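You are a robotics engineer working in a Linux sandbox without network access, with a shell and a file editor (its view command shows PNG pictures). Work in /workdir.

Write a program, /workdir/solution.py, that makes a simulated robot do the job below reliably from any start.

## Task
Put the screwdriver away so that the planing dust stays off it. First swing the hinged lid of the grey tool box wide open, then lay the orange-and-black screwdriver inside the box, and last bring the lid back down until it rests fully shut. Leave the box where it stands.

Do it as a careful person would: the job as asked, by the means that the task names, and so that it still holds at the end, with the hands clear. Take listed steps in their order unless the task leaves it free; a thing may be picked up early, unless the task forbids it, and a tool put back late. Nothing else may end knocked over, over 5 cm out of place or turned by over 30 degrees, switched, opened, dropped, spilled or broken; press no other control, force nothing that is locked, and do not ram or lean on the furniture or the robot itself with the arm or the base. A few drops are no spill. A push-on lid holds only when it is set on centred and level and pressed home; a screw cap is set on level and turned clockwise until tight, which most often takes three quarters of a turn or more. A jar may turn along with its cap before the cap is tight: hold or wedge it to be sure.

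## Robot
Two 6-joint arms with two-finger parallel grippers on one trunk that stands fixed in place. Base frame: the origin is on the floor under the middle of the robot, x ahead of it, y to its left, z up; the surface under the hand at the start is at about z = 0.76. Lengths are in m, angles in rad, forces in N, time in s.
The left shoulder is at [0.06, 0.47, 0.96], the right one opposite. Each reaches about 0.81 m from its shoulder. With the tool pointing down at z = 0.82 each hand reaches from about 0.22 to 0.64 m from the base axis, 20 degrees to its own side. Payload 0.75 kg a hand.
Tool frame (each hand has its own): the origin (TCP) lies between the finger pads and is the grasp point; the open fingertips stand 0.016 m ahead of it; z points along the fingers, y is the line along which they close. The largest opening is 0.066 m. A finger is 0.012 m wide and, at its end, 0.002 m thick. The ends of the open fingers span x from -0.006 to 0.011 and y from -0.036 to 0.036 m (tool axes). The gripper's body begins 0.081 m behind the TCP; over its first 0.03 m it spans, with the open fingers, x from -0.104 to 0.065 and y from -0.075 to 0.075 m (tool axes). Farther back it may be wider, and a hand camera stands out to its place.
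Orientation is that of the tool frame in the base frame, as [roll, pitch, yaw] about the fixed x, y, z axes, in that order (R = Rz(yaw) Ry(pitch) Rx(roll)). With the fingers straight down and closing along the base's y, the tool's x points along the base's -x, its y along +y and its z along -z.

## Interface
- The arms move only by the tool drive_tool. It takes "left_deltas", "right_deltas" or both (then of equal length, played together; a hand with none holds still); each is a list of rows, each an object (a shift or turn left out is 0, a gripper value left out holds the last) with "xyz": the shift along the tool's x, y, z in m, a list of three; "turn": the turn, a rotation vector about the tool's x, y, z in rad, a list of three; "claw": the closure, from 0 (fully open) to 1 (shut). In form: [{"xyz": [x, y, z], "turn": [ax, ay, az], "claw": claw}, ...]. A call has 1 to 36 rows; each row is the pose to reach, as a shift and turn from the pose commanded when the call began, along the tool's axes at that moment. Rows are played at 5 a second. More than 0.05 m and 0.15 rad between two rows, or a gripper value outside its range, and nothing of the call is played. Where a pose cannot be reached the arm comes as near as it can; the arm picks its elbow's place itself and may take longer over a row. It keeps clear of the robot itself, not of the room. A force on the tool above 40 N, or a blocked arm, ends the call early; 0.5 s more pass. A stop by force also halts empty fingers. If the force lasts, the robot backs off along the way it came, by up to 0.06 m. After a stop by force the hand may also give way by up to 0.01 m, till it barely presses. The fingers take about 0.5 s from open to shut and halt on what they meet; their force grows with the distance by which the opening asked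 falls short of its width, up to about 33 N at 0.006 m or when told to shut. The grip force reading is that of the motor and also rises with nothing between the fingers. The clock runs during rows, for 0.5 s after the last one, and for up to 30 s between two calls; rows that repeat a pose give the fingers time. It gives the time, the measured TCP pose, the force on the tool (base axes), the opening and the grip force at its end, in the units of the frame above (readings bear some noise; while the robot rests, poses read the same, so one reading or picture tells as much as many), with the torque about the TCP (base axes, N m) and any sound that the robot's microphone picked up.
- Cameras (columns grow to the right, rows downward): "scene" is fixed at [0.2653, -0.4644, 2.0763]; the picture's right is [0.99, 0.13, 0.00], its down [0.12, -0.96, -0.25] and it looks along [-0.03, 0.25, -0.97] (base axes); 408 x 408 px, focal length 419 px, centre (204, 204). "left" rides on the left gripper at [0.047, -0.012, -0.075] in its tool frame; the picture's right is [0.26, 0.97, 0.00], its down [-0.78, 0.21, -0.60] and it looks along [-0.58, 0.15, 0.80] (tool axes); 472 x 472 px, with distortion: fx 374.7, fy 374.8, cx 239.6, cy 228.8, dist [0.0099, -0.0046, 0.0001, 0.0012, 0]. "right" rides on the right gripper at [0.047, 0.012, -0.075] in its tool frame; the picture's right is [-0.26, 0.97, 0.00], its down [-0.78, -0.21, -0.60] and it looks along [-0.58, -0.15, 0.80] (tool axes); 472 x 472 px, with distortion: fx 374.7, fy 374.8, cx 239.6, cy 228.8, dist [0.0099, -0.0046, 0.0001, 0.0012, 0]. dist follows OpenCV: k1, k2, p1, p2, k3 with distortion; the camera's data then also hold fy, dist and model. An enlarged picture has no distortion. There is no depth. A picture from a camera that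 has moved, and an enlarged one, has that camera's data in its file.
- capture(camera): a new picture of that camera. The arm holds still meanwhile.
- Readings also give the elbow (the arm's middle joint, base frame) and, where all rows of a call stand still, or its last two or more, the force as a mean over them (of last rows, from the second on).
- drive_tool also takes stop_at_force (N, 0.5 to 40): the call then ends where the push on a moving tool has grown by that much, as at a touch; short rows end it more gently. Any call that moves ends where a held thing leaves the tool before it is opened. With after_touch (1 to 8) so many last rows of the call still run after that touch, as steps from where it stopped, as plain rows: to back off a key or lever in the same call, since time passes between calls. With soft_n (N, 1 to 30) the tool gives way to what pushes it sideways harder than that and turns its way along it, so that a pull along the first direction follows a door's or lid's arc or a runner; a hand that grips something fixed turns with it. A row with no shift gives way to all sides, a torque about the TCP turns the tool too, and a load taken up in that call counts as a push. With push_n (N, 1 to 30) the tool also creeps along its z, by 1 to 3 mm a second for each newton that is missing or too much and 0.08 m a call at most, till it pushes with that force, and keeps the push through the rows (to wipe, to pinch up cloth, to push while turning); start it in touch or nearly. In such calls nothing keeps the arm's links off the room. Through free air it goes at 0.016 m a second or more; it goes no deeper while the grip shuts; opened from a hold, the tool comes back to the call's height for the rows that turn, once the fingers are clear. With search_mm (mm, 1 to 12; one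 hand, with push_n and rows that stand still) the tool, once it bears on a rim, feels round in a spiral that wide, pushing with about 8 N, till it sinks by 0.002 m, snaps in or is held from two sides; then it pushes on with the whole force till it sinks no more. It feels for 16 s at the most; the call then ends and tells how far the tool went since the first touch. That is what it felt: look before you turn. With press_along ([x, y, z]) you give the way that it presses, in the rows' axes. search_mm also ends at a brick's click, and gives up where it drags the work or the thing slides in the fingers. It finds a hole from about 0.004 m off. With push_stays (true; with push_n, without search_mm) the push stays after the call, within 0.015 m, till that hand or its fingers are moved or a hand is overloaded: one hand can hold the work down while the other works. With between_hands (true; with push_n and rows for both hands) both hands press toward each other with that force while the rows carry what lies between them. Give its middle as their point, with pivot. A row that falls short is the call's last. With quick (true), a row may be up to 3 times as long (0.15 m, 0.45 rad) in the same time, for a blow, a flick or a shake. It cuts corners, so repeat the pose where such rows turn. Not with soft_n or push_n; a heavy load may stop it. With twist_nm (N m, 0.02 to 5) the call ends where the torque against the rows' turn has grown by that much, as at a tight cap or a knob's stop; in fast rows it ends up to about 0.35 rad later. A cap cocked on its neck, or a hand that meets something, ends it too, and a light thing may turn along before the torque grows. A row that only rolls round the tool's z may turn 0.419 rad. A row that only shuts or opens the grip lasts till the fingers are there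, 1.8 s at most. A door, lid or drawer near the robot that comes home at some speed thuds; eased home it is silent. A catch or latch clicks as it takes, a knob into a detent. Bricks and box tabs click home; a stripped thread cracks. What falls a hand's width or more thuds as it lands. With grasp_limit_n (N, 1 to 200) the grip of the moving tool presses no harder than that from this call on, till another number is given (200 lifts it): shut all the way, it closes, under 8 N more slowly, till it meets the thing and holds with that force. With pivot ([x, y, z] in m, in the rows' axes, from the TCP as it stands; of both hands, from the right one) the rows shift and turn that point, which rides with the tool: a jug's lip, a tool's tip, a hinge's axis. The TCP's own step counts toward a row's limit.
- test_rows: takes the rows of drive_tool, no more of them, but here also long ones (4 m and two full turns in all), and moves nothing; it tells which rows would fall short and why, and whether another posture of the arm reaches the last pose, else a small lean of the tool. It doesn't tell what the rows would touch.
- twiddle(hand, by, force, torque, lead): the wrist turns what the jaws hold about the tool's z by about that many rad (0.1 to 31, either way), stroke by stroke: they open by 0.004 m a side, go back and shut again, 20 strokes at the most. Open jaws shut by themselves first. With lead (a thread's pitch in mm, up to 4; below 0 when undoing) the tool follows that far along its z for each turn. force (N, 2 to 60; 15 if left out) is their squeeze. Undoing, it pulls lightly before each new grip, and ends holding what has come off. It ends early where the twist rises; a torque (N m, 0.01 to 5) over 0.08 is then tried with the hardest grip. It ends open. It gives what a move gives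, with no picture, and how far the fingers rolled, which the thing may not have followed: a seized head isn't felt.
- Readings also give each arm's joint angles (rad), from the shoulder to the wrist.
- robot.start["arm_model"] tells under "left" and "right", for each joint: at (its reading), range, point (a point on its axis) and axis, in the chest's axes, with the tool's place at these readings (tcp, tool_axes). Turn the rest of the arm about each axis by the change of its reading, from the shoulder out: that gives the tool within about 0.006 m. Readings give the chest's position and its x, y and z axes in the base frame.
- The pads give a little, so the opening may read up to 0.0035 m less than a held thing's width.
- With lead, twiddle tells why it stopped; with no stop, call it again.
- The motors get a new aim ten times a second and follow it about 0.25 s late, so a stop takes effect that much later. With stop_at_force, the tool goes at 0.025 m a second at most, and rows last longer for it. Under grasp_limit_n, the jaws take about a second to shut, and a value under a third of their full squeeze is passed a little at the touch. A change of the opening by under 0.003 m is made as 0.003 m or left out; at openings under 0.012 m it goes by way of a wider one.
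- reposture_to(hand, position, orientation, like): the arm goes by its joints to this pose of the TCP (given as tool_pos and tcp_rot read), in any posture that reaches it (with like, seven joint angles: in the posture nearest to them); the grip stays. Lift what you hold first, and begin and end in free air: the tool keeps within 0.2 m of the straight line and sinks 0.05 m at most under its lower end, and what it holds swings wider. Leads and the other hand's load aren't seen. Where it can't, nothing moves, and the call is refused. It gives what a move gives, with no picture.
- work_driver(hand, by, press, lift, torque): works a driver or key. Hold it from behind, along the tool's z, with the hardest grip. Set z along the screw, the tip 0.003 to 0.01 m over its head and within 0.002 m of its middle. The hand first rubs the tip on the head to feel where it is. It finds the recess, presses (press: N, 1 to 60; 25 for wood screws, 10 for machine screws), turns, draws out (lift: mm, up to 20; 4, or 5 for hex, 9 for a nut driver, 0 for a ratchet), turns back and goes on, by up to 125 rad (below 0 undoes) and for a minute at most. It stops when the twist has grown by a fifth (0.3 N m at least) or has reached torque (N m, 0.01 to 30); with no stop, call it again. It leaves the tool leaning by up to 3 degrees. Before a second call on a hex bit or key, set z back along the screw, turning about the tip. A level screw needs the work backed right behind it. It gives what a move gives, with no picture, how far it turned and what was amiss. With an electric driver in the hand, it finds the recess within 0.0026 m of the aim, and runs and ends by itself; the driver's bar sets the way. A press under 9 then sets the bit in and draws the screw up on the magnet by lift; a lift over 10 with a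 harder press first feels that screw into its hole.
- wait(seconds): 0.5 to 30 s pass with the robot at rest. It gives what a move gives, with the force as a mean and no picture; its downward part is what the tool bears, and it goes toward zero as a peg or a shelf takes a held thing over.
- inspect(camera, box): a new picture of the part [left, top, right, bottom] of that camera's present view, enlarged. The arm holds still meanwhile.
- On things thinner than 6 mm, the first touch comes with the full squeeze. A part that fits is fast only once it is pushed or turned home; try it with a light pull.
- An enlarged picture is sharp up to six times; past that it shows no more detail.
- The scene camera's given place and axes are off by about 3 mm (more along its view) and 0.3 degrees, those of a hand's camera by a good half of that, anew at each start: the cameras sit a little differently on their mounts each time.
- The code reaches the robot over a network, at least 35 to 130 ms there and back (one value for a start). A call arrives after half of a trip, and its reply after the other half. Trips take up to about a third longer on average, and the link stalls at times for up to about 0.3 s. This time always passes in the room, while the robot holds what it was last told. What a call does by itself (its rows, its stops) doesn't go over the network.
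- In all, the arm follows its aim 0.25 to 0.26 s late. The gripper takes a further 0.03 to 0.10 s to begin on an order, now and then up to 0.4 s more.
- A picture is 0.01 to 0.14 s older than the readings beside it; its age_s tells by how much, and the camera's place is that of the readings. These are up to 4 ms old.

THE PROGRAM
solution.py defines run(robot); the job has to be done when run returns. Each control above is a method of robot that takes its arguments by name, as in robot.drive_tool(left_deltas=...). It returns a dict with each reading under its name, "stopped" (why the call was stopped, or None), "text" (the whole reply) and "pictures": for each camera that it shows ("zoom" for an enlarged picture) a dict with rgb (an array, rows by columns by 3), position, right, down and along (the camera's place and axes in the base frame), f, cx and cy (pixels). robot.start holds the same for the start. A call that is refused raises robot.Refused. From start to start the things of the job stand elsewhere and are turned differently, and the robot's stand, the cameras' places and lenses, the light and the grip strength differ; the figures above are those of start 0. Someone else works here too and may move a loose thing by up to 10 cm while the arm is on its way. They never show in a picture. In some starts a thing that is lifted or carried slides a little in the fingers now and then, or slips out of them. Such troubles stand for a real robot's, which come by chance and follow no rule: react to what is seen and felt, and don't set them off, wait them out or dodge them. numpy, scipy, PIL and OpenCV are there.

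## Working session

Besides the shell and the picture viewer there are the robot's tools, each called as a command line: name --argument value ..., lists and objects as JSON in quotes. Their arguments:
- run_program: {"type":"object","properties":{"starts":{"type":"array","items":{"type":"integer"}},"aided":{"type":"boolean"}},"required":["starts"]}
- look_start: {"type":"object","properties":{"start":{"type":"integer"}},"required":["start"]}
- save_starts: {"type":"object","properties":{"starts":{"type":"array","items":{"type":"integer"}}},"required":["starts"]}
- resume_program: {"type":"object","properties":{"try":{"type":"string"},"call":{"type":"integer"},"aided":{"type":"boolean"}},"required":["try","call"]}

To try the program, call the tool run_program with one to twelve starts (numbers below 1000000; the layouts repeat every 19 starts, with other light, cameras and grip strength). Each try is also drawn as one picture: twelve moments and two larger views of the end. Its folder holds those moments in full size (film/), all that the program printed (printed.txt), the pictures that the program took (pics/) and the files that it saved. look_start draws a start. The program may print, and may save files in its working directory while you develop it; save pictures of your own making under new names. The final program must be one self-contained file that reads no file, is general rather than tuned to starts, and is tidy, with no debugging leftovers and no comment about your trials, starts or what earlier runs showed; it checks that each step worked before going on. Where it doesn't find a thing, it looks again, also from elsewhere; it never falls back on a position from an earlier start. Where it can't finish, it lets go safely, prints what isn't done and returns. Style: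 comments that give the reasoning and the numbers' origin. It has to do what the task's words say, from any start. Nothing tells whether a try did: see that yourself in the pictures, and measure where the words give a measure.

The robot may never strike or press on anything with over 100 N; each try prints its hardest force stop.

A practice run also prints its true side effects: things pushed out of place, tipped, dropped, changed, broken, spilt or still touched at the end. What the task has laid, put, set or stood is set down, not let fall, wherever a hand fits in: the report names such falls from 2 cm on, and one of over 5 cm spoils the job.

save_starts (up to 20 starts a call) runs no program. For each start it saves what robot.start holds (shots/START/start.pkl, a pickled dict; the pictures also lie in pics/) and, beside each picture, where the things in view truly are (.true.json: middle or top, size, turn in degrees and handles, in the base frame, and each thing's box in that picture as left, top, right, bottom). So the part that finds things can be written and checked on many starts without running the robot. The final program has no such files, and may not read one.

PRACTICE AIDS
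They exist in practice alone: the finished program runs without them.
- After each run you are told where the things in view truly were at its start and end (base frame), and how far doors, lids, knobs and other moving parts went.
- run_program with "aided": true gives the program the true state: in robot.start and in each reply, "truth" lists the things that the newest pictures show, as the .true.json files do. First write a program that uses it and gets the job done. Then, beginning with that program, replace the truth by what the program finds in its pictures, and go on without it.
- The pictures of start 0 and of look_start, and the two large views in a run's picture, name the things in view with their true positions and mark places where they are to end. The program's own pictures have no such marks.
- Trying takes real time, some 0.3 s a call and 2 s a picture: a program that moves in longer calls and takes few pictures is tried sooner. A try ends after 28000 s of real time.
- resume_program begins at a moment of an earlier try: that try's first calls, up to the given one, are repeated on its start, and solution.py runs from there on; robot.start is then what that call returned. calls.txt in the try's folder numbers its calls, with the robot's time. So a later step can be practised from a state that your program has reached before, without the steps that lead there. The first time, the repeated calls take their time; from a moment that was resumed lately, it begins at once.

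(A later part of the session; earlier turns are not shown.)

View /workdir/view/a.png

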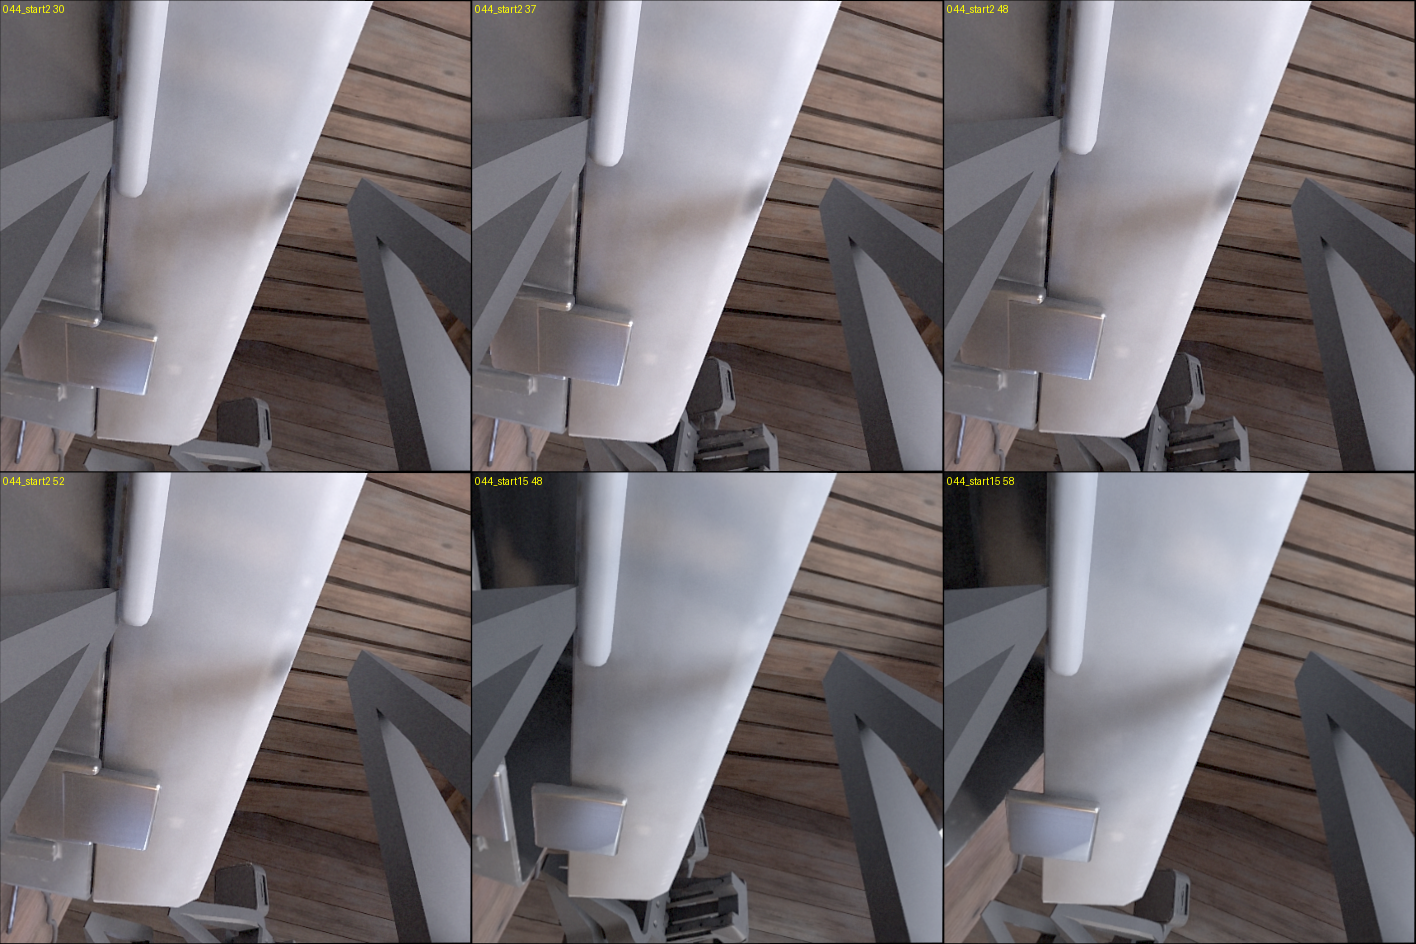

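```bash
cd /workdir; cat mk.sh; cat src/a_head.py src/b_arm.py
```

```text
#!/bin/sh
cd /workdir; cat src/a_head.py src/b_arm.py src/c_box.py src/d_driver.py src/e_job.py $( [ "$1" = final ] || echo src/z_dev.py ) > solution.py; python3 -m py_compile solution.py
"""Put the screwdriver away: open the tool box, lay the screwdriver in it, shut the lid."""
import warnings

import cv2
import numpy as np
from scipy import ndimage, optimize
from scipy.spatial.transform import Rotation

UP = np.array([0.0, 0.0, 1.0])
TABLE_Z = 0.76


class Unfinished(Exception):
    """A step could not be done; the message says which."""


# ---------------------------------------------------------------- geometry

def vec(*parts):
    return np.array(parts, float)


def unit(v):
    return v / np.linalg.norm(v, axis=-1, keepdims=True)


def turn(rotvec):
    return Rotation.from_rotvec(rotvec).as_matrix()


def rotvec(matrix):
    return Rotation.from_matrix(matrix).as_rotvec()


def about_x(degrees):
    return turn([np.radians(degrees), 0, 0])


def about_y(degrees):
    return turn([0, np.radians(degrees), 0])


def about_z(degrees):
    return turn([0, 0, np.radians(degrees)])


def heading(v):
    return np.degrees(np.arctan2(v[1], v[0]))


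def side_on(yaw, pitch):
    """Tool axes with the fingers pointing at `yaw`, `pitch` degrees under the level, and one jaw
    above the other. The camera is then on the fingers' left."""
    return about_z(yaw) @ about_y(pitch) @ np.array([[0, 0, 1.0], [1, 0, 0], [0, 1, 0]])


def top_down(yaw):
    """Tool axes with the fingers straight down and the camera looking toward `yaw` degrees."""
    return about_z(yaw) @ np.diag([-1.0, 1.0, -1.0])


# ---------------------------------------------------------------- arms

TIP = 0.016        # fingertips ahead of the TCP
JAW = 0.033        # each open jaw beside the tool's axis
OPEN, SHUT = 0.0, 1.0


class Kinematics:
    """One arm from robot.start["arm_model"]; the third of its seven joints is a stand-in."""
    JOINTS = [0, 1, 3, 4, 5, 6]

    def __init__(self, model, chest):
        self.home = np.array(model["at"])[self.JOINTS]
        self.low, self.high = np.array(model["range"])[self.JOINTS].T
        self.points = np.array(model["point"])[self.JOINTS] + chest
        self.axes = unit(np.array(model["axis"])[self.JOINTS])
        self.tcp = np.array(model["tcp"]) + chest
        self.tool = Rotation.from_matrix(np.array(model["tool_axes"]).T).as_matrix()

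    def forward(self, angles):
        """TCP, tool axes and the 6 x 6 Jacobian at these joint angles."""
        rot, shift, points, axes = np.eye(3), np.zeros(3), [], []
        for point, axis, angle in zip(self.points, self.axes, angles - self.home):
            points.append(rot @ point + shift)
            axes.append(rot @ axis)
            step = turn(axis * angle)
            shift, rot = shift + rot @ (point - step @ point), rot @ step
        tcp = rot @ self.tcp + shift
        return tcp, rot @ self.tool, np.c_[np.cross(axes, tcp - np.array(points)), axes].T

    def inverse(self, pos, rot, seed):
        """The joint angles next to `seed` that come nearest to the pose, and the miss in m."""
        angles, weight = np.array(seed, float), vec(1, 1, 1, 0.3, 0.3, 0.3)
        for _ in range(80):
            tcp, axes, jacobian = self.forward(angles)
            miss = np.r_[pos - tcp, rotvec(rot @ axes.T)] * weight
            if np.linalg.norm(miss) < 1e-4:
                break
            jacobian = jacobian * weight[:, None]
            step = jacobian.T @ np.linalg.solve(jacobian @ jacobian.T + 1e-4 * np.eye(6), miss)
            angles = np.clip(angles + step / max(1, np.abs(step).max() / 0.4), self.low, self.high)
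        return angles, np.linalg.norm(miss)


class Rig:
    """The robot with its latest readings, its two hands and the place of the box."""

    def __init__(self, robot):
        self.robot = robot
        self.readings = dict(robot.start)
        self.left, self.right = Hand(self, "left"), Hand(self, "right")
        self.box_pos = self.box_rot = None

    def call(self, control, **arguments):
        reply = getattr(self.robot, control)(**arguments)
        self.readings.update(reply)
        return reply

    def photo(self, camera):
        return Photo(self.call("capture", camera=camera)["pictures"][camera])

    def drive(self, goals, step=0.03, claw=None, hold=0, **options):
        """Take the commanded pose of each hand in `goals` straight to its (pos, rot), at most
        `step` m and 0.12 rad a row. True if all rows were played."""
        begin = {hand: (hand.aim_pos, hand.aim_rot) for hand in goals}
        moves = {hand: (pos - hand.aim_pos, rotvec(hand.aim_rot.T @ rot))
                 for hand, (pos, rot) in goals.items()}
        count = max(int(max(np.linalg.norm(shift) / step, np.linalg.norm(spin) / 0.12)) + 1
                    for shift, spin in moves.values())
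        shares = np.minimum(np.arange(1, count + hold + 1) / count, 1)
        for first in range(0, len(shares), 36):
            deltas = {}
            for hand, (shift, spin) in moves.items():
                rows = deltas[hand.side + "_deltas"] = []
                for share in shares[first:first + 36]:
                    pos, rot = begin[hand][0] + shift * share, begin[hand][1] @ turn(spin * share)
                    rows.append({"xyz": (hand.aim_rot.T @ (pos - hand.aim_pos)).tolist(),
                                 "turn": rotvec(hand.aim_rot.T @ rot).tolist()})
                    if claw is not None:
                        rows[-1]["claw"] = float(claw)
                hand.aim_pos, hand.aim_rot = pos, rot
            reply = self.call("drive_tool", **deltas, **options)
            if reply["stopped"] or "out of reach" in reply["text"]:
                # The robot then takes the measured pose for the commanded one.
                for hand in goals:
                    hand.aim_pos, hand.aim_rot = hand.read_pos, hand.read_rot
                return False
        return True


class Hand:
    """One hand. Three poses differ on these soft arms: the commanded one (aim), the one that the
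    motors read, and the true one. The last is the reading plus an error that the hand's camera
    measures, and that holds for a few centimetres around the place where it was measured."""

    def __init__(self, rig, side):
        self.rig, self.side = rig, side
        start = rig.robot.start
        self.kinematics = Kinematics(start["arm_model"][side], np.array(start["chest position"]))
        self.aim_pos, self.aim_rot = self.read_pos, self.read_rot
        self.outward = 1 if side == "left" else -1    # the sign of y on its own side
        self.parked = False
        self.forget()

    def forget(self):
        self.error_pos, self.error_rot = np.zeros(3), np.eye(3)

    def reading(self, name):
        return self.rig.readings[f"{self.side}_{name}"]

    @property
    def read_pos(self):
        return np.array(self.reading("tool_pos"))

    @property
    def read_rot(self):
        return Rotation.from_euler("xyz", self.reading("tcp_rot")).as_matrix()

    @property
    def gap(self):
        return self.reading("finger_gap")

    @property
    def angles(self):
        return np.array(self.reading("joint angles"))[Kinematics.JOINTS]

    @property
    def pos(self):
        """The true TCP in the box frame."""
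        return self.rig.box_rot.T @ (self.read_pos + self.error_pos - self.rig.box_pos)

    @property
    def rot(self):
        """The true tool axes in the box frame."""
        return self.rig.box_rot.T @ self.error_rot @ self.read_rot

    def as_read(self, pos, rot):
        """What the motors read when the hand is truly at this pose of the box frame."""
        rig = self.rig
        return rig.box_pos + rig.box_rot @ pos - self.error_pos, self.error_rot.T @ rig.box_rot @ rot

    def aim_for(self, pos, rot):
        """The command for a pose of the box frame, given that the arm trails as much as now."""
        pos, rot = self.as_read(pos, rot)
        return self.aim_pos + pos - self.read_pos, rot @ self.read_rot.T @ self.aim_rot

    def aim_by(self, shift):
        return self.aim_pos + self.rig.box_rot @ vec(*shift), self.aim_rot

    def go(self, pos, rot, **options):
        return self.rig.drive({self: self.aim_for(pos, rot)}, **options)

    def shift(self, shift, **options):
        return self.rig.drive({self: self.aim_by(shift)}, **options)

    def reach(self, pos, rot, within=0.004, **options):
        """Go to a pose of the box frame and make up for what joint friction leaves undone."""
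        for _ in range(4):
            if not self.go(pos, rot, **options):
                return False
            if np.linalg.norm(self.pos - pos) < within:
                break
        return True

    def grip(self, claw, force=200):
        return self.rig.drive({self: (self.aim_pos, self.aim_rot)}, claw=claw, hold=1,
                              grasp_limit_n=force)

    def swing_to(self, pos, rot):
        """Go by the joints, through free air, to a pose of the base frame: elbow up and wrist
        unflipped, as at the start."""
        shoulder = self.kinematics.points[1]
        slew = np.radians(heading(pos - 0.2 * rot[:, 2] - shoulder)) * self.kinematics.axes[0, 2]
        fits = [self.kinematics.inverse(pos, rot, [slew, 0.1, 1.6, roll, 1.4, spin])
                for roll in (0, -1.2, 1.2) for spin in (0, -2, 2)]
        angles, _ = min(fits, key=lambda fit: 100 * fit[1] + (fit[0][4] < 0) + 0.1 * abs(fit[0][3]))
        with warnings.catch_warnings():
            warnings.simplefilter("ignore")    # a level tool is the Euler angles' singular case
            euler = Rotation.from_matrix(rot).as_euler("xyz")
        reply = self.rig.call("reposture_to", hand=self.side, position=pos.tolist(),
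                              orientation=euler.tolist(), like=np.insert(angles, 2, 0).tolist())
        self.aim_pos, self.aim_rot = (self.read_pos, self.read_rot) if reply["stopped"] else (pos, rot)
        self.parked = False
        return not reply["stopped"]

    def park(self):
        """Out to the hand's own side, where the arm hides nothing from the scene camera."""
        if not self.parked:
            yaw, shoulder = 69 * self.outward, self.kinematics.points[1]
            self.parked = self.swing_to(shoulder + about_z(yaw) @ vec(0.24, 0, 0.2), top_down(yaw))
```

```bash
cd /workdir; cat src/e_job.py
```

```text
# ---------------------------------------------------------------- looking

AJAR = 2.3           # degrees; the lid rests on its catch there
FREE = AJAR + 0.5
GOOD_SHARE = 0.45    # true fits find 0.55 to 0.8 of the edges


def locate_box(rig):
    """Find the box in the scene camera's picture, anywhere in front of the robot, and return the
    lid's angle. From above, a lid that is ajar looks shut."""
    middle = vec(0.37, 0.05, TABLE_Z)
    for _ in range(3):
        fit = BoxFit(rig.photo("scene"), middle, np.eye(3), np.zeros(3), vec(0.3, 0.3, 0.003, 0.002, 0.002, 1))
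        places = [np.r_[-about_z(yaw) @ vec(x, y, 0), 0, 0, np.radians(yaw)]
                  for x in (-0.1, 0, 0.1) for y in np.linspace(-0.3, 0.3, 7) for yaw in range(-32, 33, 4)]
        _, share, state = max((fit.search([np.r_[place, lid] for place in places], np.r_[np.zeros(6), lid], 2)
                               for lid in (0, WIDE_OPEN)), key=lambda result: result[0])
        if share > GOOD_SHARE:
            rig.box_rot = about_z(-np.degrees(state[5]))
            rig.box_pos = middle - rig.box_rot @ vec(*state[:2], 0)
            return state[6]
        rig.left.park()
        rig.right.park()
    raise Unfinished("the tool box was not found")


def sight(hand, guesses, wide):
    """Fit the box in a new picture of this hand's camera, from each of these believed states.
    `wide` is for a new posture, where the readings may be off by 30 mm and 8 degrees."""
    box_rot = hand.error_rot.T @ hand.rig.box_rot
    fit = BoxFit(hand.rig.photo(hand.side), hand.read_pos - box_rot @ hand.pos, box_rot, hand.pos,
                 np.repeat([0.012, 0.06] if wide else [0.0045, 0.03], 3), finger_mask(hand))
    if wide:
        tilts = (-6, -2, 2, 6)
        changes = np.array([np.r_[fit.axes[:, 2] * depth, fit.axes @ np.radians([nod, pan, roll]), 0]
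                            for depth in (-0.014, 0, 0.014) for nod in tilts for pan in tilts
                            for roll in np.linspace(-10, 10, 9)])
        fits = [fit.search(guess + changes, guess, 3) for guess in guesses]
    else:
        fits = [fit.refine(guess, guess) for guess in guesses]
    _, share, state = max(fits, key=lambda result: result[0])
    return state if share > GOOD_SHARE else None


def look(hand, lids, wide=False):
    """Measure where the hand truly is and return the lid's angle, which is near one of `lids`."""
    guesses = [np.r_[np.zeros(6), lid] for lid in lids]
    state = sight(hand, guesses, wide)
    if state is None:    # once more, from a little higher
        hand.shift([0, 0, 0.02] if wide else [0, 0, 0])
        state = sight(hand, guesses, True)
    if state is None:
        raise Unfinished(f"the {hand.side} camera did not find the tool box")
    box_rot = hand.rig.box_rot
    hand.error_pos = hand.error_pos + box_rot @ state[:3]
    hand.error_rot = box_rot @ turn(state[3:6]) @ box_rot.T @ hand.error_rot
    return state[6]


def come_to_see(hand, pos, rot, above, lids):
    """Take up a new posture from `above` it (the arm follows a descent closely, a rise not) and
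    look."""
    hand.forget()
    if not (hand.swing_to(*hand.as_read(pos + above, rot)) and hand.go(pos, rot, claw=OPEN)):
        if np.linalg.norm(hand.pos - pos) > 0.04:
            raise Unfinished(f"the {hand.side} hand was stopped on its way to the tool box")
    return look(hand, lids, wide=True)


def withdraw(hand):
    """Let go, back off and park."""
    if hand.parked:
        return
    if hand.rig.box_pos is not None:
        if hand.rot[2, 2] > -0.8:    # a level hand may have its fingers under the lid
            hand.shift(-0.06 * hand.rot[:, 2] * [1, 1, 0], step=0.015, claw=OPEN if hand.gap > 0.01 else None)
        hand.shift([0, 0, max(0.28 - hand.pos[2], 0)])
        if hand.rot[2, 2] < -0.8:    # and an upright one may be next to the open lid
            hand.shift([0, hand.outward * max(0.33 - hand.outward * hand.pos[1], 0), 0])
    hand.park()


# ---------------------------------------------------------------- the lid

# The catch holds more than the empty box weighs, so one hand pulls at the tab while the other keeps
# the body down. Neither can follow the lid's whole arc in a grip without dragging the box, so from
# 20 degrees on the lid rides on shut fingers, which reach in from both ends like rods.
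HOOK_TIP = vec(-HALF_WIDTH, -0.02, 0.125)    # under the tab, toward the right hand
HOOK_ROT = side_on(0, 6)    # any flatter, and the gripper meets the robot's platform
LOWER_TIP = vec(0, -JAW, TIP)
FRONT_LOOK = vec(-0.185, -0.02, 0.193)
END_LOOK = vec(0, -0.045, 0.04)
PROP_ANGLE = 22


def end_rot(rig):
    """The right hand square to the box's end: its fingertips hold on the wall only within about 15
    degrees of that. On a box turned clockwise it splits the difference, to stay off the robot."""
    return side_on(90 - min(heading(rig.box_rot[:, 0]), 0) / 2, 8)


def under_lid(rig, degrees, out=0.0):
    """The pose at which the right hand's shut fingers bear the lid's rim at this angle, or `out`
    of it along the fingers. They taper, and are 20 mm from their axis where the rim lies on them."""
    rot = side_on(np.interp(degrees, [20, 60], [heading(end_rot(rig)[:, 2]), 80]), 8)
    tip = vec(-0.06, -0.168, RIM_Z - np.interp(degrees, [30, 90], [0.02, 0.012]))
    return on_lid(tip, degrees) - rot[:, 2] * (TIP + out), rot


def behind_lid(degrees, out=0.0):
    """The same for the left hand's fingers, against the lid's top."""
    rot = side_on(-78, 8) @ about_z(180)
    return on_lid(vec(-0.055, 0.165, LID_Z + 0.014), degrees) - rot[:, 2] * (TIP + out), rot


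def end_view(hand):
    """A pose, in the posture of the two above, from which the camera sees both box and lid."""
    rot = side_on(-90 * hand.outward, 12) @ about_z(90 + 90 * hand.outward)
    return vec(-0.085, 0.31 * hand.outward, 0.18), rot


def see_end(hand, lid):
    return come_to_see(hand, *end_view(hand), vec(0, 0.03 * hand.outward, 0.13), [lid])


def see_front(hand):
    return come_to_see(hand, FRONT_LOOK, HOOK_ROT, vec(-0.01, 0, 0.11), [0, AJAR])


class Hook:
    """The left hand's lower fingertip under the tab. The jaws stay open, so the camera keeps its
    view; a pinch would have to slant, and then works itself off the tab."""

    def __init__(self, hand, lid):
        self.hand, self.lid, self.creep = hand, lid, 0.0
        pos = on_lid(HOOK_TIP - [0, 0, 0.005], lid) - HOOK_ROT @ LOWER_TIP
        for offset in ([-0.04, 0, 0.025], [-0.018, 0, 0.012]):
            hand.go(pos + offset, HOOK_ROT, step=0.01)
            look(hand, [lid])
        for _ in range(4):    # the jaws clear tab and top by only 6 mm each
            hand.go(pos + [-0.014, 0, 0], HOOK_ROT, step=0.004)
            look(hand, [lid])
            if hand.pos[2] < pos[2] + 0.002:
                break
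        # The tab is 6 mm deep and the camera judges depth to 3 mm, so the hand goes on until it
        # sees the box give way.
        hand.shift([pos[0] - 0.002 - hand.pos[0], 0, 0], step=0.004)
        look(hand, [lid])
        untouched = hand.error_pos
        for _ in range(8):
            hand.shift([0.0025, 0, 0], step=0.004)
            look(hand, [lid])
            if (untouched - hand.error_pos) @ hand.rig.box_rot[:, 0] > 0.0012 or hand.pos[0] > pos[0] + 0.006:
                break
        self.seat = np.r_[on_lid(self.tip, -lid)[:2], HOOK_TIP[2]]

    @property
    def tip(self):
        return self.hand.pos + self.hand.rot @ LOWER_TIP

    @property
    def risen(self):
        """By how many degrees the tab has come up, be it with the lid alone or with the whole box."""
        return np.degrees(np.arcsin((self.tip[2] - self.seat[2]) / (HINGE[0] - self.seat[0])))

    def watch(self):
        """Measure the lid's angle on the body, and how far the fingertip has crept from its seat."""
        hand, guesses = self.hand, []
        for lid in (0, max(self.risen, AJAR)):
            spin = np.radians([0, lid - self.risen, 0])
            guesses.append(np.r_[on_lid(self.seat, lid) - turn(spin) @ hand.rot @ LOWER_TIP - hand.pos, spin, lid])
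        state = sight(hand, guesses, False)
        if state is None:
            state = sight(hand, guesses, True)
        if state is None:
            raise Unfinished("the left camera lost the tool box")
        creep = self.seat - on_lid(hand.pos + state[:3] + turn(state[3:6]) @ hand.rot @ LOWER_TIP, -state[6])
        if creep[2] < -0.005:
            raise Unfinished("the tab slipped off the finger")
        self.lid, self.creep = state[6], max(creep[0], 0)

    def step(self, degrees):
        """Move the tab by this angle from where it has got to; the arm sticks and then starts."""
        rot = about_y(max(self.lid - 6, 0)) @ HOOK_ROT
        tip = self.tip + on_lid(self.seat, self.risen + degrees) - on_lid(self.seat, self.risen)
        self.hand.go(vec(tip[0] + self.creep, self.seat[1], tip[2]) - rot @ LOWER_TIP, rot, step=0.004)


def on_seam(rig, degrees, offset):
    """The right hand's pose with its fingertips next to the seam, near the front of the box's end,
    when the box is tipped back by this angle. At this slope the tips need little pressure to hold."""
    rot = about_y(degrees) @ side_on(heading(end_rot(rig)[:, 2]), 42)
    return on_lid(vec(-0.07, -HALF_LENGTH, RIM_Z) + offset, degrees) - rot[:, 2] * TIP, rot


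def push_body_down(rig, hook, harder):
    """The right fingertips slide down the end of the tipped box, catch on the body's rim in the
    seam and push the body back onto the table. The left hand only holds still, so the friction in
    its joints works for it."""
    left, right = rig.left, rig.right
    tilt = hook.risen
    right.go(*on_seam(rig, tilt, [0, -0.015, 0.022]), step=0.006, claw=SHUT)
    right.go(*on_seam(rig, tilt, [0, -0.002, 0.011]), step=0.004)
    right.shift([0, 0.005 + harder, 0], step=0.003)
    for _ in range(18):
        sunk = np.clip(tilt - hook.risen, 0, 2)
        whole = rig.drive({right: right.aim_by([0, 0.001, -0.003]),
                           left: left.aim_by([hook.creep, -0.0004, 0.002 * sunk])}, step=0.003)
        hook.watch()
        tip = right.pos + TIP * right.rot[:, 2]
        if hook.lid > FREE or tip[2] < RIM_Z or not whole:
            break
    right.error_pos = right.error_pos - rig.box_rot[:, 1] * (tip[1] + HALF_LENGTH)    # the box has slid
    right.shift([0, -0.005, max(right.read_pos[2] - right.aim_pos[2], 0) + 0.004], step=0.004)
    right.shift([0, -0.035, 0.01], step=0.006)
    right.go(*on_seam(rig, 0, END_LOOK), claw=OPEN)


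def lift_lid(rig, hook):
    """Raise the tab. A catch of over 7 N lets the whole box tip instead of the lid."""
    pushes = 0
    for _ in range(30):
        if hook.risen < 3.5 or hook.lid > FREE:
            hook.step(3 if hook.risen < 1.5 or hook.lid > FREE else 1.8)
        elif pushes < 3:
            push_body_down(rig, hook, 0.002 * pushes)
            pushes += 1
        else:
            break
        if hook.risen > 1:
            hook.watch()
        if hook.lid > FREE and hook.risen > 14:
            return
    for _ in range(8):
        if hook.risen > 0:
            hook.step(-2)
    raise Unfinished("the lid's catch did not give")


def lower_lid(rig, degrees):
    """Bring the lid down on the right hand's fingers, and let it slide off their taper."""
    right = rig.right
    for angle in np.linspace(degrees, 14, int((degrees - 14) / 8) + 2)[1:]:
        right.go(*under_lid(rig, angle), step=0.008)
    rot = end_rot(rig)
    for out, height in ((0.005, 0.140), (0.015, 0.133), (0.025, 0.129), (0.035, 0.128), (0.06, 0.128)):
        right.go(vec(-0.06, -0.168, height) - rot[:, 2] * (TIP + out), rot, step=0.003)


def carry_lid(rig, angles):
    """Take the lid over its point of balance, near 68 degrees, between the fingers of both hands.
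    They leave it 11 degrees of play, so that they never squeeze it."""
    for angle in angles:
        if not rig.drive({rig.right: rig.right.aim_for(*under_lid(rig, min(angle, 90))),
                          rig.left: rig.left.aim_for(*behind_lid(angle + 11))}, step=0.008):
            print("A hand fell short along the lid's arc.")


def open_lid(rig, attempt):
    left, right = rig.left, rig.right
    if locate_box(rig) > 90:
        return
    come_to_see(right, *on_seam(rig, 0, [0, -0.07, 0.06]), vec(0, -0.01, 0.14), [0, AJAR])
    lid = AJAR if see_front(left) > AJAR / 2 else 0
    right.go(*on_seam(rig, 0, END_LOOK), step=0.01)
    look(right, [lid])
    hook = Hook(left, lid)
    lift_lid(rig, hook)
    lid = look(right, [hook.risen], wide=True)
    if lid < 10:
        raise Unfinished("the lid did not come up")
    # The fingers go into the middle of the gap, and deeper as they take the lid up.
    rot = end_rot(rig)
    mouth = on_lid(vec(-0.06, -HALF_LENGTH, RIM_Z), lid / 2) - rot[:, 2] * TIP
    right.go(mouth + [0, -0.025, 0.02], rot, claw=SHUT)
    right.go(mouth + [0, -0.012, 0.006], rot, step=0.006)
    right.go(mouth + [0, 0.02, 0.004], rot, step=0.006)
    right.reach(*under_lid(rig, lid, 0.008), step=0.005)
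    left.shift([-0.03, 0, 0], step=0.008)
    right.reach(*under_lid(rig, PROP_ANGLE), step=0.008)
    left.shift([-0.04, 0, 0.03])
    left.shift([-0.02, 0.15, 0.06])
    try:
        if see_end(left, PROP_ANGLE) < PROP_ANGLE - 8:
            raise Unfinished("the lid does not lie on the right hand's fingers")
    except Unfinished:
        lower_lid(rig, PROP_ANGLE)
        raise

    left.go(*behind_lid(70, 0.1), claw=SHUT)
    left.reach(*behind_lid(70))
    for angle in (28, 36, 44, 51, 58):
        right.go(*under_lid(rig, angle), step=0.008)
    carry_lid(rig, (66, 74, 82, 90, 98, 104))
    rig.drive({right: right.aim_for(*under_lid(rig, 90, 0.1)), left: left.aim_for(*behind_lid(115, 0.1))})
    left.go(*end_view(left), claw=OPEN)
    if look(left, [WIDE_OPEN], wide=True) < WIDE_OPEN - 10:
        raise Unfinished("the lid did not come wide open")


def press_home(left):
    """Press on the lid's front edge, harder and harder, until the catch clicks."""
    rot = side_on(0, 45)
    pos = vec(-0.08, 0.03, LID_Z) - rot[:, 2] * TIP
    left.reach(pos + [-0.04, 0, 0.05], rot, within=0.01, claw=SHUT)
    left.go(pos + [0, 0, 0.015], rot)
    for _ in range(8):
        if not left.shift([0, 0, -0.01], step=0.005) or "click" in left.rig.readings["text"]:
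            break
    left.reach(pos + [0, 0, 0.04], rot, within=0.02)
    left.go(pos + [-0.06, 0, 0.04], rot, claw=OPEN)
    left.go(FRONT_LOOK, HOOK_ROT)


def shut_lid(rig, attempt):
    left, right = rig.left, rig.right
    if locate_box(rig) > 90:
        for hand in (left, right):
            see_end(hand, WIDE_OPEN)
        rig.drive({right: right.aim_for(*under_lid(rig, 88, 0.1)), left: left.aim_for(*behind_lid(115, 0.1))},
                  claw=SHUT)
        left.reach(*behind_lid(115))
        right.reach(*under_lid(rig, 88))
        carry_lid(rig, (93, 85, 77, 69, 61, 53, 45))
        left.go(*behind_lid(62, 0.1))
        lower_lid(rig, 45)
        withdraw(right)
        left.go(*end_view(left), claw=OPEN)
        withdraw(left)
    if see_front(left) > AJAR / 2:
        press_home(left)
        if look(left, [0, AJAR], wide=True) > AJAR / 2:
            raise Unfinished("the lid's catch did not take")


# ---------------------------------------------------------------- the screwdriver

# The gripper's body, in tool axes.
GRIPPER = np.array([[x, y, z] for x in np.linspace(-0.104, 0.065, 7) for y in np.linspace(-0.075, 0.075, 5)
                    for z in (-0.081, -0.11, -0.14)])
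GRIP_DEPTH = 0.007    # the handle's axis beyond the TCP; the fingertips then stay 6 mm over the table
LOOK_OFFSETS = vec(-0.05, 0, 0.11), vec(-0.04, 0, 0.055)    # in the handle's axes; both orange parts show


def clearance(pos, rot):
    """How far the gripper's body stays from the box and its open lid."""
    points = pos + GRIPPER @ rot.T
    return min(np.linalg.norm(np.maximum(np.abs(part - [0, 0, height]) - [HALF_WIDTH, HALF_LENGTH, half], 0),
                              axis=1).min()
               for part, height, half in ((points, 0.062, 0.062), (on_lid(points, -WIDE_OPEN), 0.16, 0.04)))


def grasp_pose(middle, axes, lean, roll=0.0):
    """The hand over the handle, leaning toward its butt and rolled about it by so many degrees."""
    rot = axes @ about_x(roll) @ about_y(-lean) @ top_down(0)
    return middle - GRIP_DEPTH * rot[:, 2], rot


def stretch(rig):
    """From 0 for a box near the right shoulder to 1 for one at the end of the arm's reach."""
    spot = rig.box_pos + rig.box_rot @ vec(0, -0.1, 0)
    return np.interp(np.linalg.norm((spot - rig.right.kinematics.points[1])[:2]), [0.52, 0.6], [0, 1])


def laying_pose(rig, lean):
    """The screwdriver along the box's floor, tip to the left. The gripper's body dips under the
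    rim, so it goes in the middle of the box's width and keeps off the end wall."""
    slope = np.radians(lean)
    room = 0.065 / np.cos(slope) + 0.1 * np.tan(slope) + 0.04 - 0.018 * stretch(rig)
    return grasp_pose(vec(0, room - HALF_LENGTH, FLOOR_Z + AXIS_Z), about_z(90), lean)


def in_box(middle):
    return abs(middle[0]) < HALF_WIDTH and abs(middle[1]) < HALF_LENGTH and middle[2] < RIM_Z / 2


def screwdriver_from_above(rig):
    """The handle's middle and axes in the box frame by the scene camera, or None."""
    photo, level = rig.photo("scene"), TABLE_Z + AXIS_Z
    spots = {tuple(np.round(one[1] + other[1], 6) / 2) for one, other in orange_pairs(photo, level, 0.25)}
    for spot in sorted(spots, key=lambda spot: np.linalg.norm(spot - rig.box_pos))[:6]:
        local = (spot - photo.pos) @ photo.rot
        half = 0.13 * photo.focal[0] / local[2]
        middle = np.clip(photo.pixels(local), half, np.subtract(photo.rgb.shape[1::-1], half))
        reply = rig.call("inspect", camera="scene", box=np.r_[middle - half, middle + half].astype(int).tolist())
        found = fit_screwdriver(Photo(reply["pictures"]["zoom"]), level, 0.001)
        if found:
            return rig.box_rot.T @ (found[0] - rig.box_pos), rig.box_rot.T @ found[1]
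    return None


def screwdriver_from_hand(hand):
    """The same by a hand's camera, as that hand must go to meet it."""
    found = fit_screwdriver(hand.rig.photo(hand.side), TABLE_Z + AXIS_Z - hand.error_pos[2], 0.015)
    if not found:
        return None
    to_box = hand.rig.box_rot.T @ hand.error_rot
    return hand.pos + to_box @ (found[0] - hand.read_pos), about_z(heading(to_box @ found[1][:, 0]))


def wrist_yaw(rig, middle, axes):
    """The handle's heading in the box frame, counted so that the wrist, which turns 175 degrees
    either way from the arm's own heading, can follow. Beyond that the jaws turn the handle."""
    arm = heading(middle - rig.box_rot.T @ (rig.right.kinematics.points[1] - rig.box_pos))
    return arm + np.clip((heading(axes[:, 0]) - arm + 180) % 360 - 180, -168, 168)


def plan_grasp(rig, middle, axes):
    """The lean and roll that keep the gripper off the box. A far box asks for a lean, too."""
    def cost(tilt):
        pos, rot = grasp_pose(middle, axes, *tilt)
        room = min(clearance(pos + axes @ offset, rot) for offset in (np.zeros(3), *LOOK_OFFSETS))
        return 2000 * max(0.03 - room, 0) + abs(tilt[0] - 15 * stretch(rig)) + 1.2 * abs(tilt[1])

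    return min(((lean, roll) for lean in range(-15, 19, 3) for roll in range(-15, 16, 3)), key=cost)


def holds_handle(hand):
    return 0.022 < hand.gap < 0.04    # the grip is 27 to 34 mm thick


def pick_screwdriver(rig, middle, axes):
    """Returns the hand's yaw and lean."""
    hand = rig.right
    hand.forget()
    yaw = wrist_yaw(rig, middle, axes)
    tilt = plan_grasp(rig, middle, about_z(yaw))
    pos, rot = grasp_pose(middle, about_z(yaw), *tilt)
    hand.swing_to(*hand.as_read(pos + [0, 0, 0.22], rot))
    for offset in LOOK_OFFSETS:
        for _ in range(3):
            hand.go(pos + about_z(yaw) @ offset, rot, claw=OPEN)
            found = screwdriver_from_hand(hand)
            if not found or abs(wrist_yaw(rig, *found) - yaw) > 90:
                raise Unfinished("the screwdriver is not where it was seen")
            moved, middle = np.linalg.norm(found[0] - middle), found[0]
            yaw = wrist_yaw(rig, *found)
            if moved > 0.04:
                tilt = plan_grasp(rig, middle, about_z(yaw))
            pos, rot = grasp_pose(middle, about_z(yaw), *tilt)
            if moved < 0.02:
                break
    # Jaws at 54 mm leave 10 mm a side and keep off what lies beside the handle.
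    hand.reach(pos - 0.035 * rot[:, 2], rot, within=0.003, claw=0.18)
    hand.go(pos, rot, step=0.008, stop_at_force=15)
    if hand.pos[2] > pos[2] + 0.003:
        hand.go(pos, rot, step=0.004, stop_at_force=15)
    if hand.pos[2] > pos[2] + 0.008:
        raise Unfinished("the fingers met something above the screwdriver")
    hand.grip(SHUT)
    if holds_handle(hand):
        hand.shift([0, 0, 0.06], step=0.012)
    if not holds_handle(hand):
        raise Unfinished("the fingers did not get hold of the screwdriver")
    return yaw, tilt[0]


def set_down(hand, pos, rot):
    """Lower the screwdriver until it bears on what is under it, and open the jaws."""
    hand.reach(pos + [0, 0, 0.03], rot, within=0.006, step=0.015)
    hand.go(pos + [0, 0, 0.012], rot, step=0.006)
    for _ in range(8):
        height = hand.pos[2]
        if not hand.shift([0, 0, -0.005], step=0.003) or hand.pos[2] > height - 0.002:
            break
    hand.grip(0.2)


def lay_screwdriver(rig, yaw, lean):
    hand = rig.right
    pos, rot = laying_pose(rig, lean)
    # Turn beside the box, 4 cm over its rim, where the shaft sweeps clear of the lid and the robot.
    beside, above = vec(-0.04, -0.33, 0.185), pos * [1, 1, 0] + [0, 0, 0.185]
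    first = yaw + np.clip(90 - yaw, -40, 40)
    route = [(hand.pos * [1, 1, 0] + [0, 0, 0.185], hand.rot)]
    route += [(beside, about_z(angle - 90) @ rot) for angle in np.linspace(first, 90, int(abs(90 - first) / 120) + 2)]
    for waypoint in route + [(above, rot)]:
        hand.go(*waypoint, step=0.025)
        if not holds_handle(hand):
            raise Unfinished("the screwdriver slipped out of the fingers")
    hand.reach(above - [0, 0, 0.02], rot)
    set_down(hand, pos, rot)
    hand.go(pos + [0, 0, 0.11], rot, step=0.015)
    hand.go(pos + [0, -0.04, 0.14], rot, claw=OPEN)


def stow_screwdriver(rig, attempt):
    hand = rig.right
    if locate_box(rig) < 90:
        raise Unfinished("the lid did not stay open")
    # The handle will block the camera, so the hand's error over the box is measured beforehand.
    pos, rot = laying_pose(rig, 15 * stretch(rig))
    come_to_see(hand, vec(0, -0.2, 0.24), rot, vec(-0.02, -0.13, 0.06), [WIDE_OPEN])
    hand.go(pos + [0, -0.04, 0.17], rot)
    look(hand, [WIDE_OPEN])
    error = hand.error_pos, hand.error_rot
    withdraw(hand)
    found = screwdriver_from_above(rig)
    if not found:
        raise Unfinished("the screwdriver was not found")
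    yaw, lean = pick_screwdriver(rig, *found)
    hand.error_pos, hand.error_rot = error
    lay_screwdriver(rig, yaw, lean)
    found = screwdriver_from_hand(hand)
    if not (found and in_box(found[0])):
        raise Unfinished("the screwdriver does not lie in the box")


# ---------------------------------------------------------------- the job

ATTEMPTS = 3
STEPS = (("open the lid", open_lid), ("lay the screwdriver in the box", stow_screwdriver),
         ("shut the lid", shut_lid))


def run(robot):
    """Each step starts with a look at how things stand and ends with both hands parked, so a step
    that fails can simply be begun again."""
    rig = Rig(robot)
    for number, (name, step) in enumerate(STEPS):
        done = False
        for attempt in range(ATTEMPTS):
            try:
                step(rig, attempt)
                done = True
            except (Unfinished, robot.Refused) as trouble:
                print(f"Trying to {name}: {trouble}.")
            withdraw(rig.right)
            withdraw(rig.left)
            if done:
                break
        else:
            print("Not done:", "; ".join(name for name, _ in STEPS[number:]) + ".")
            return
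    print("The screwdriver lies in the tool box and the lid is shut.")
```

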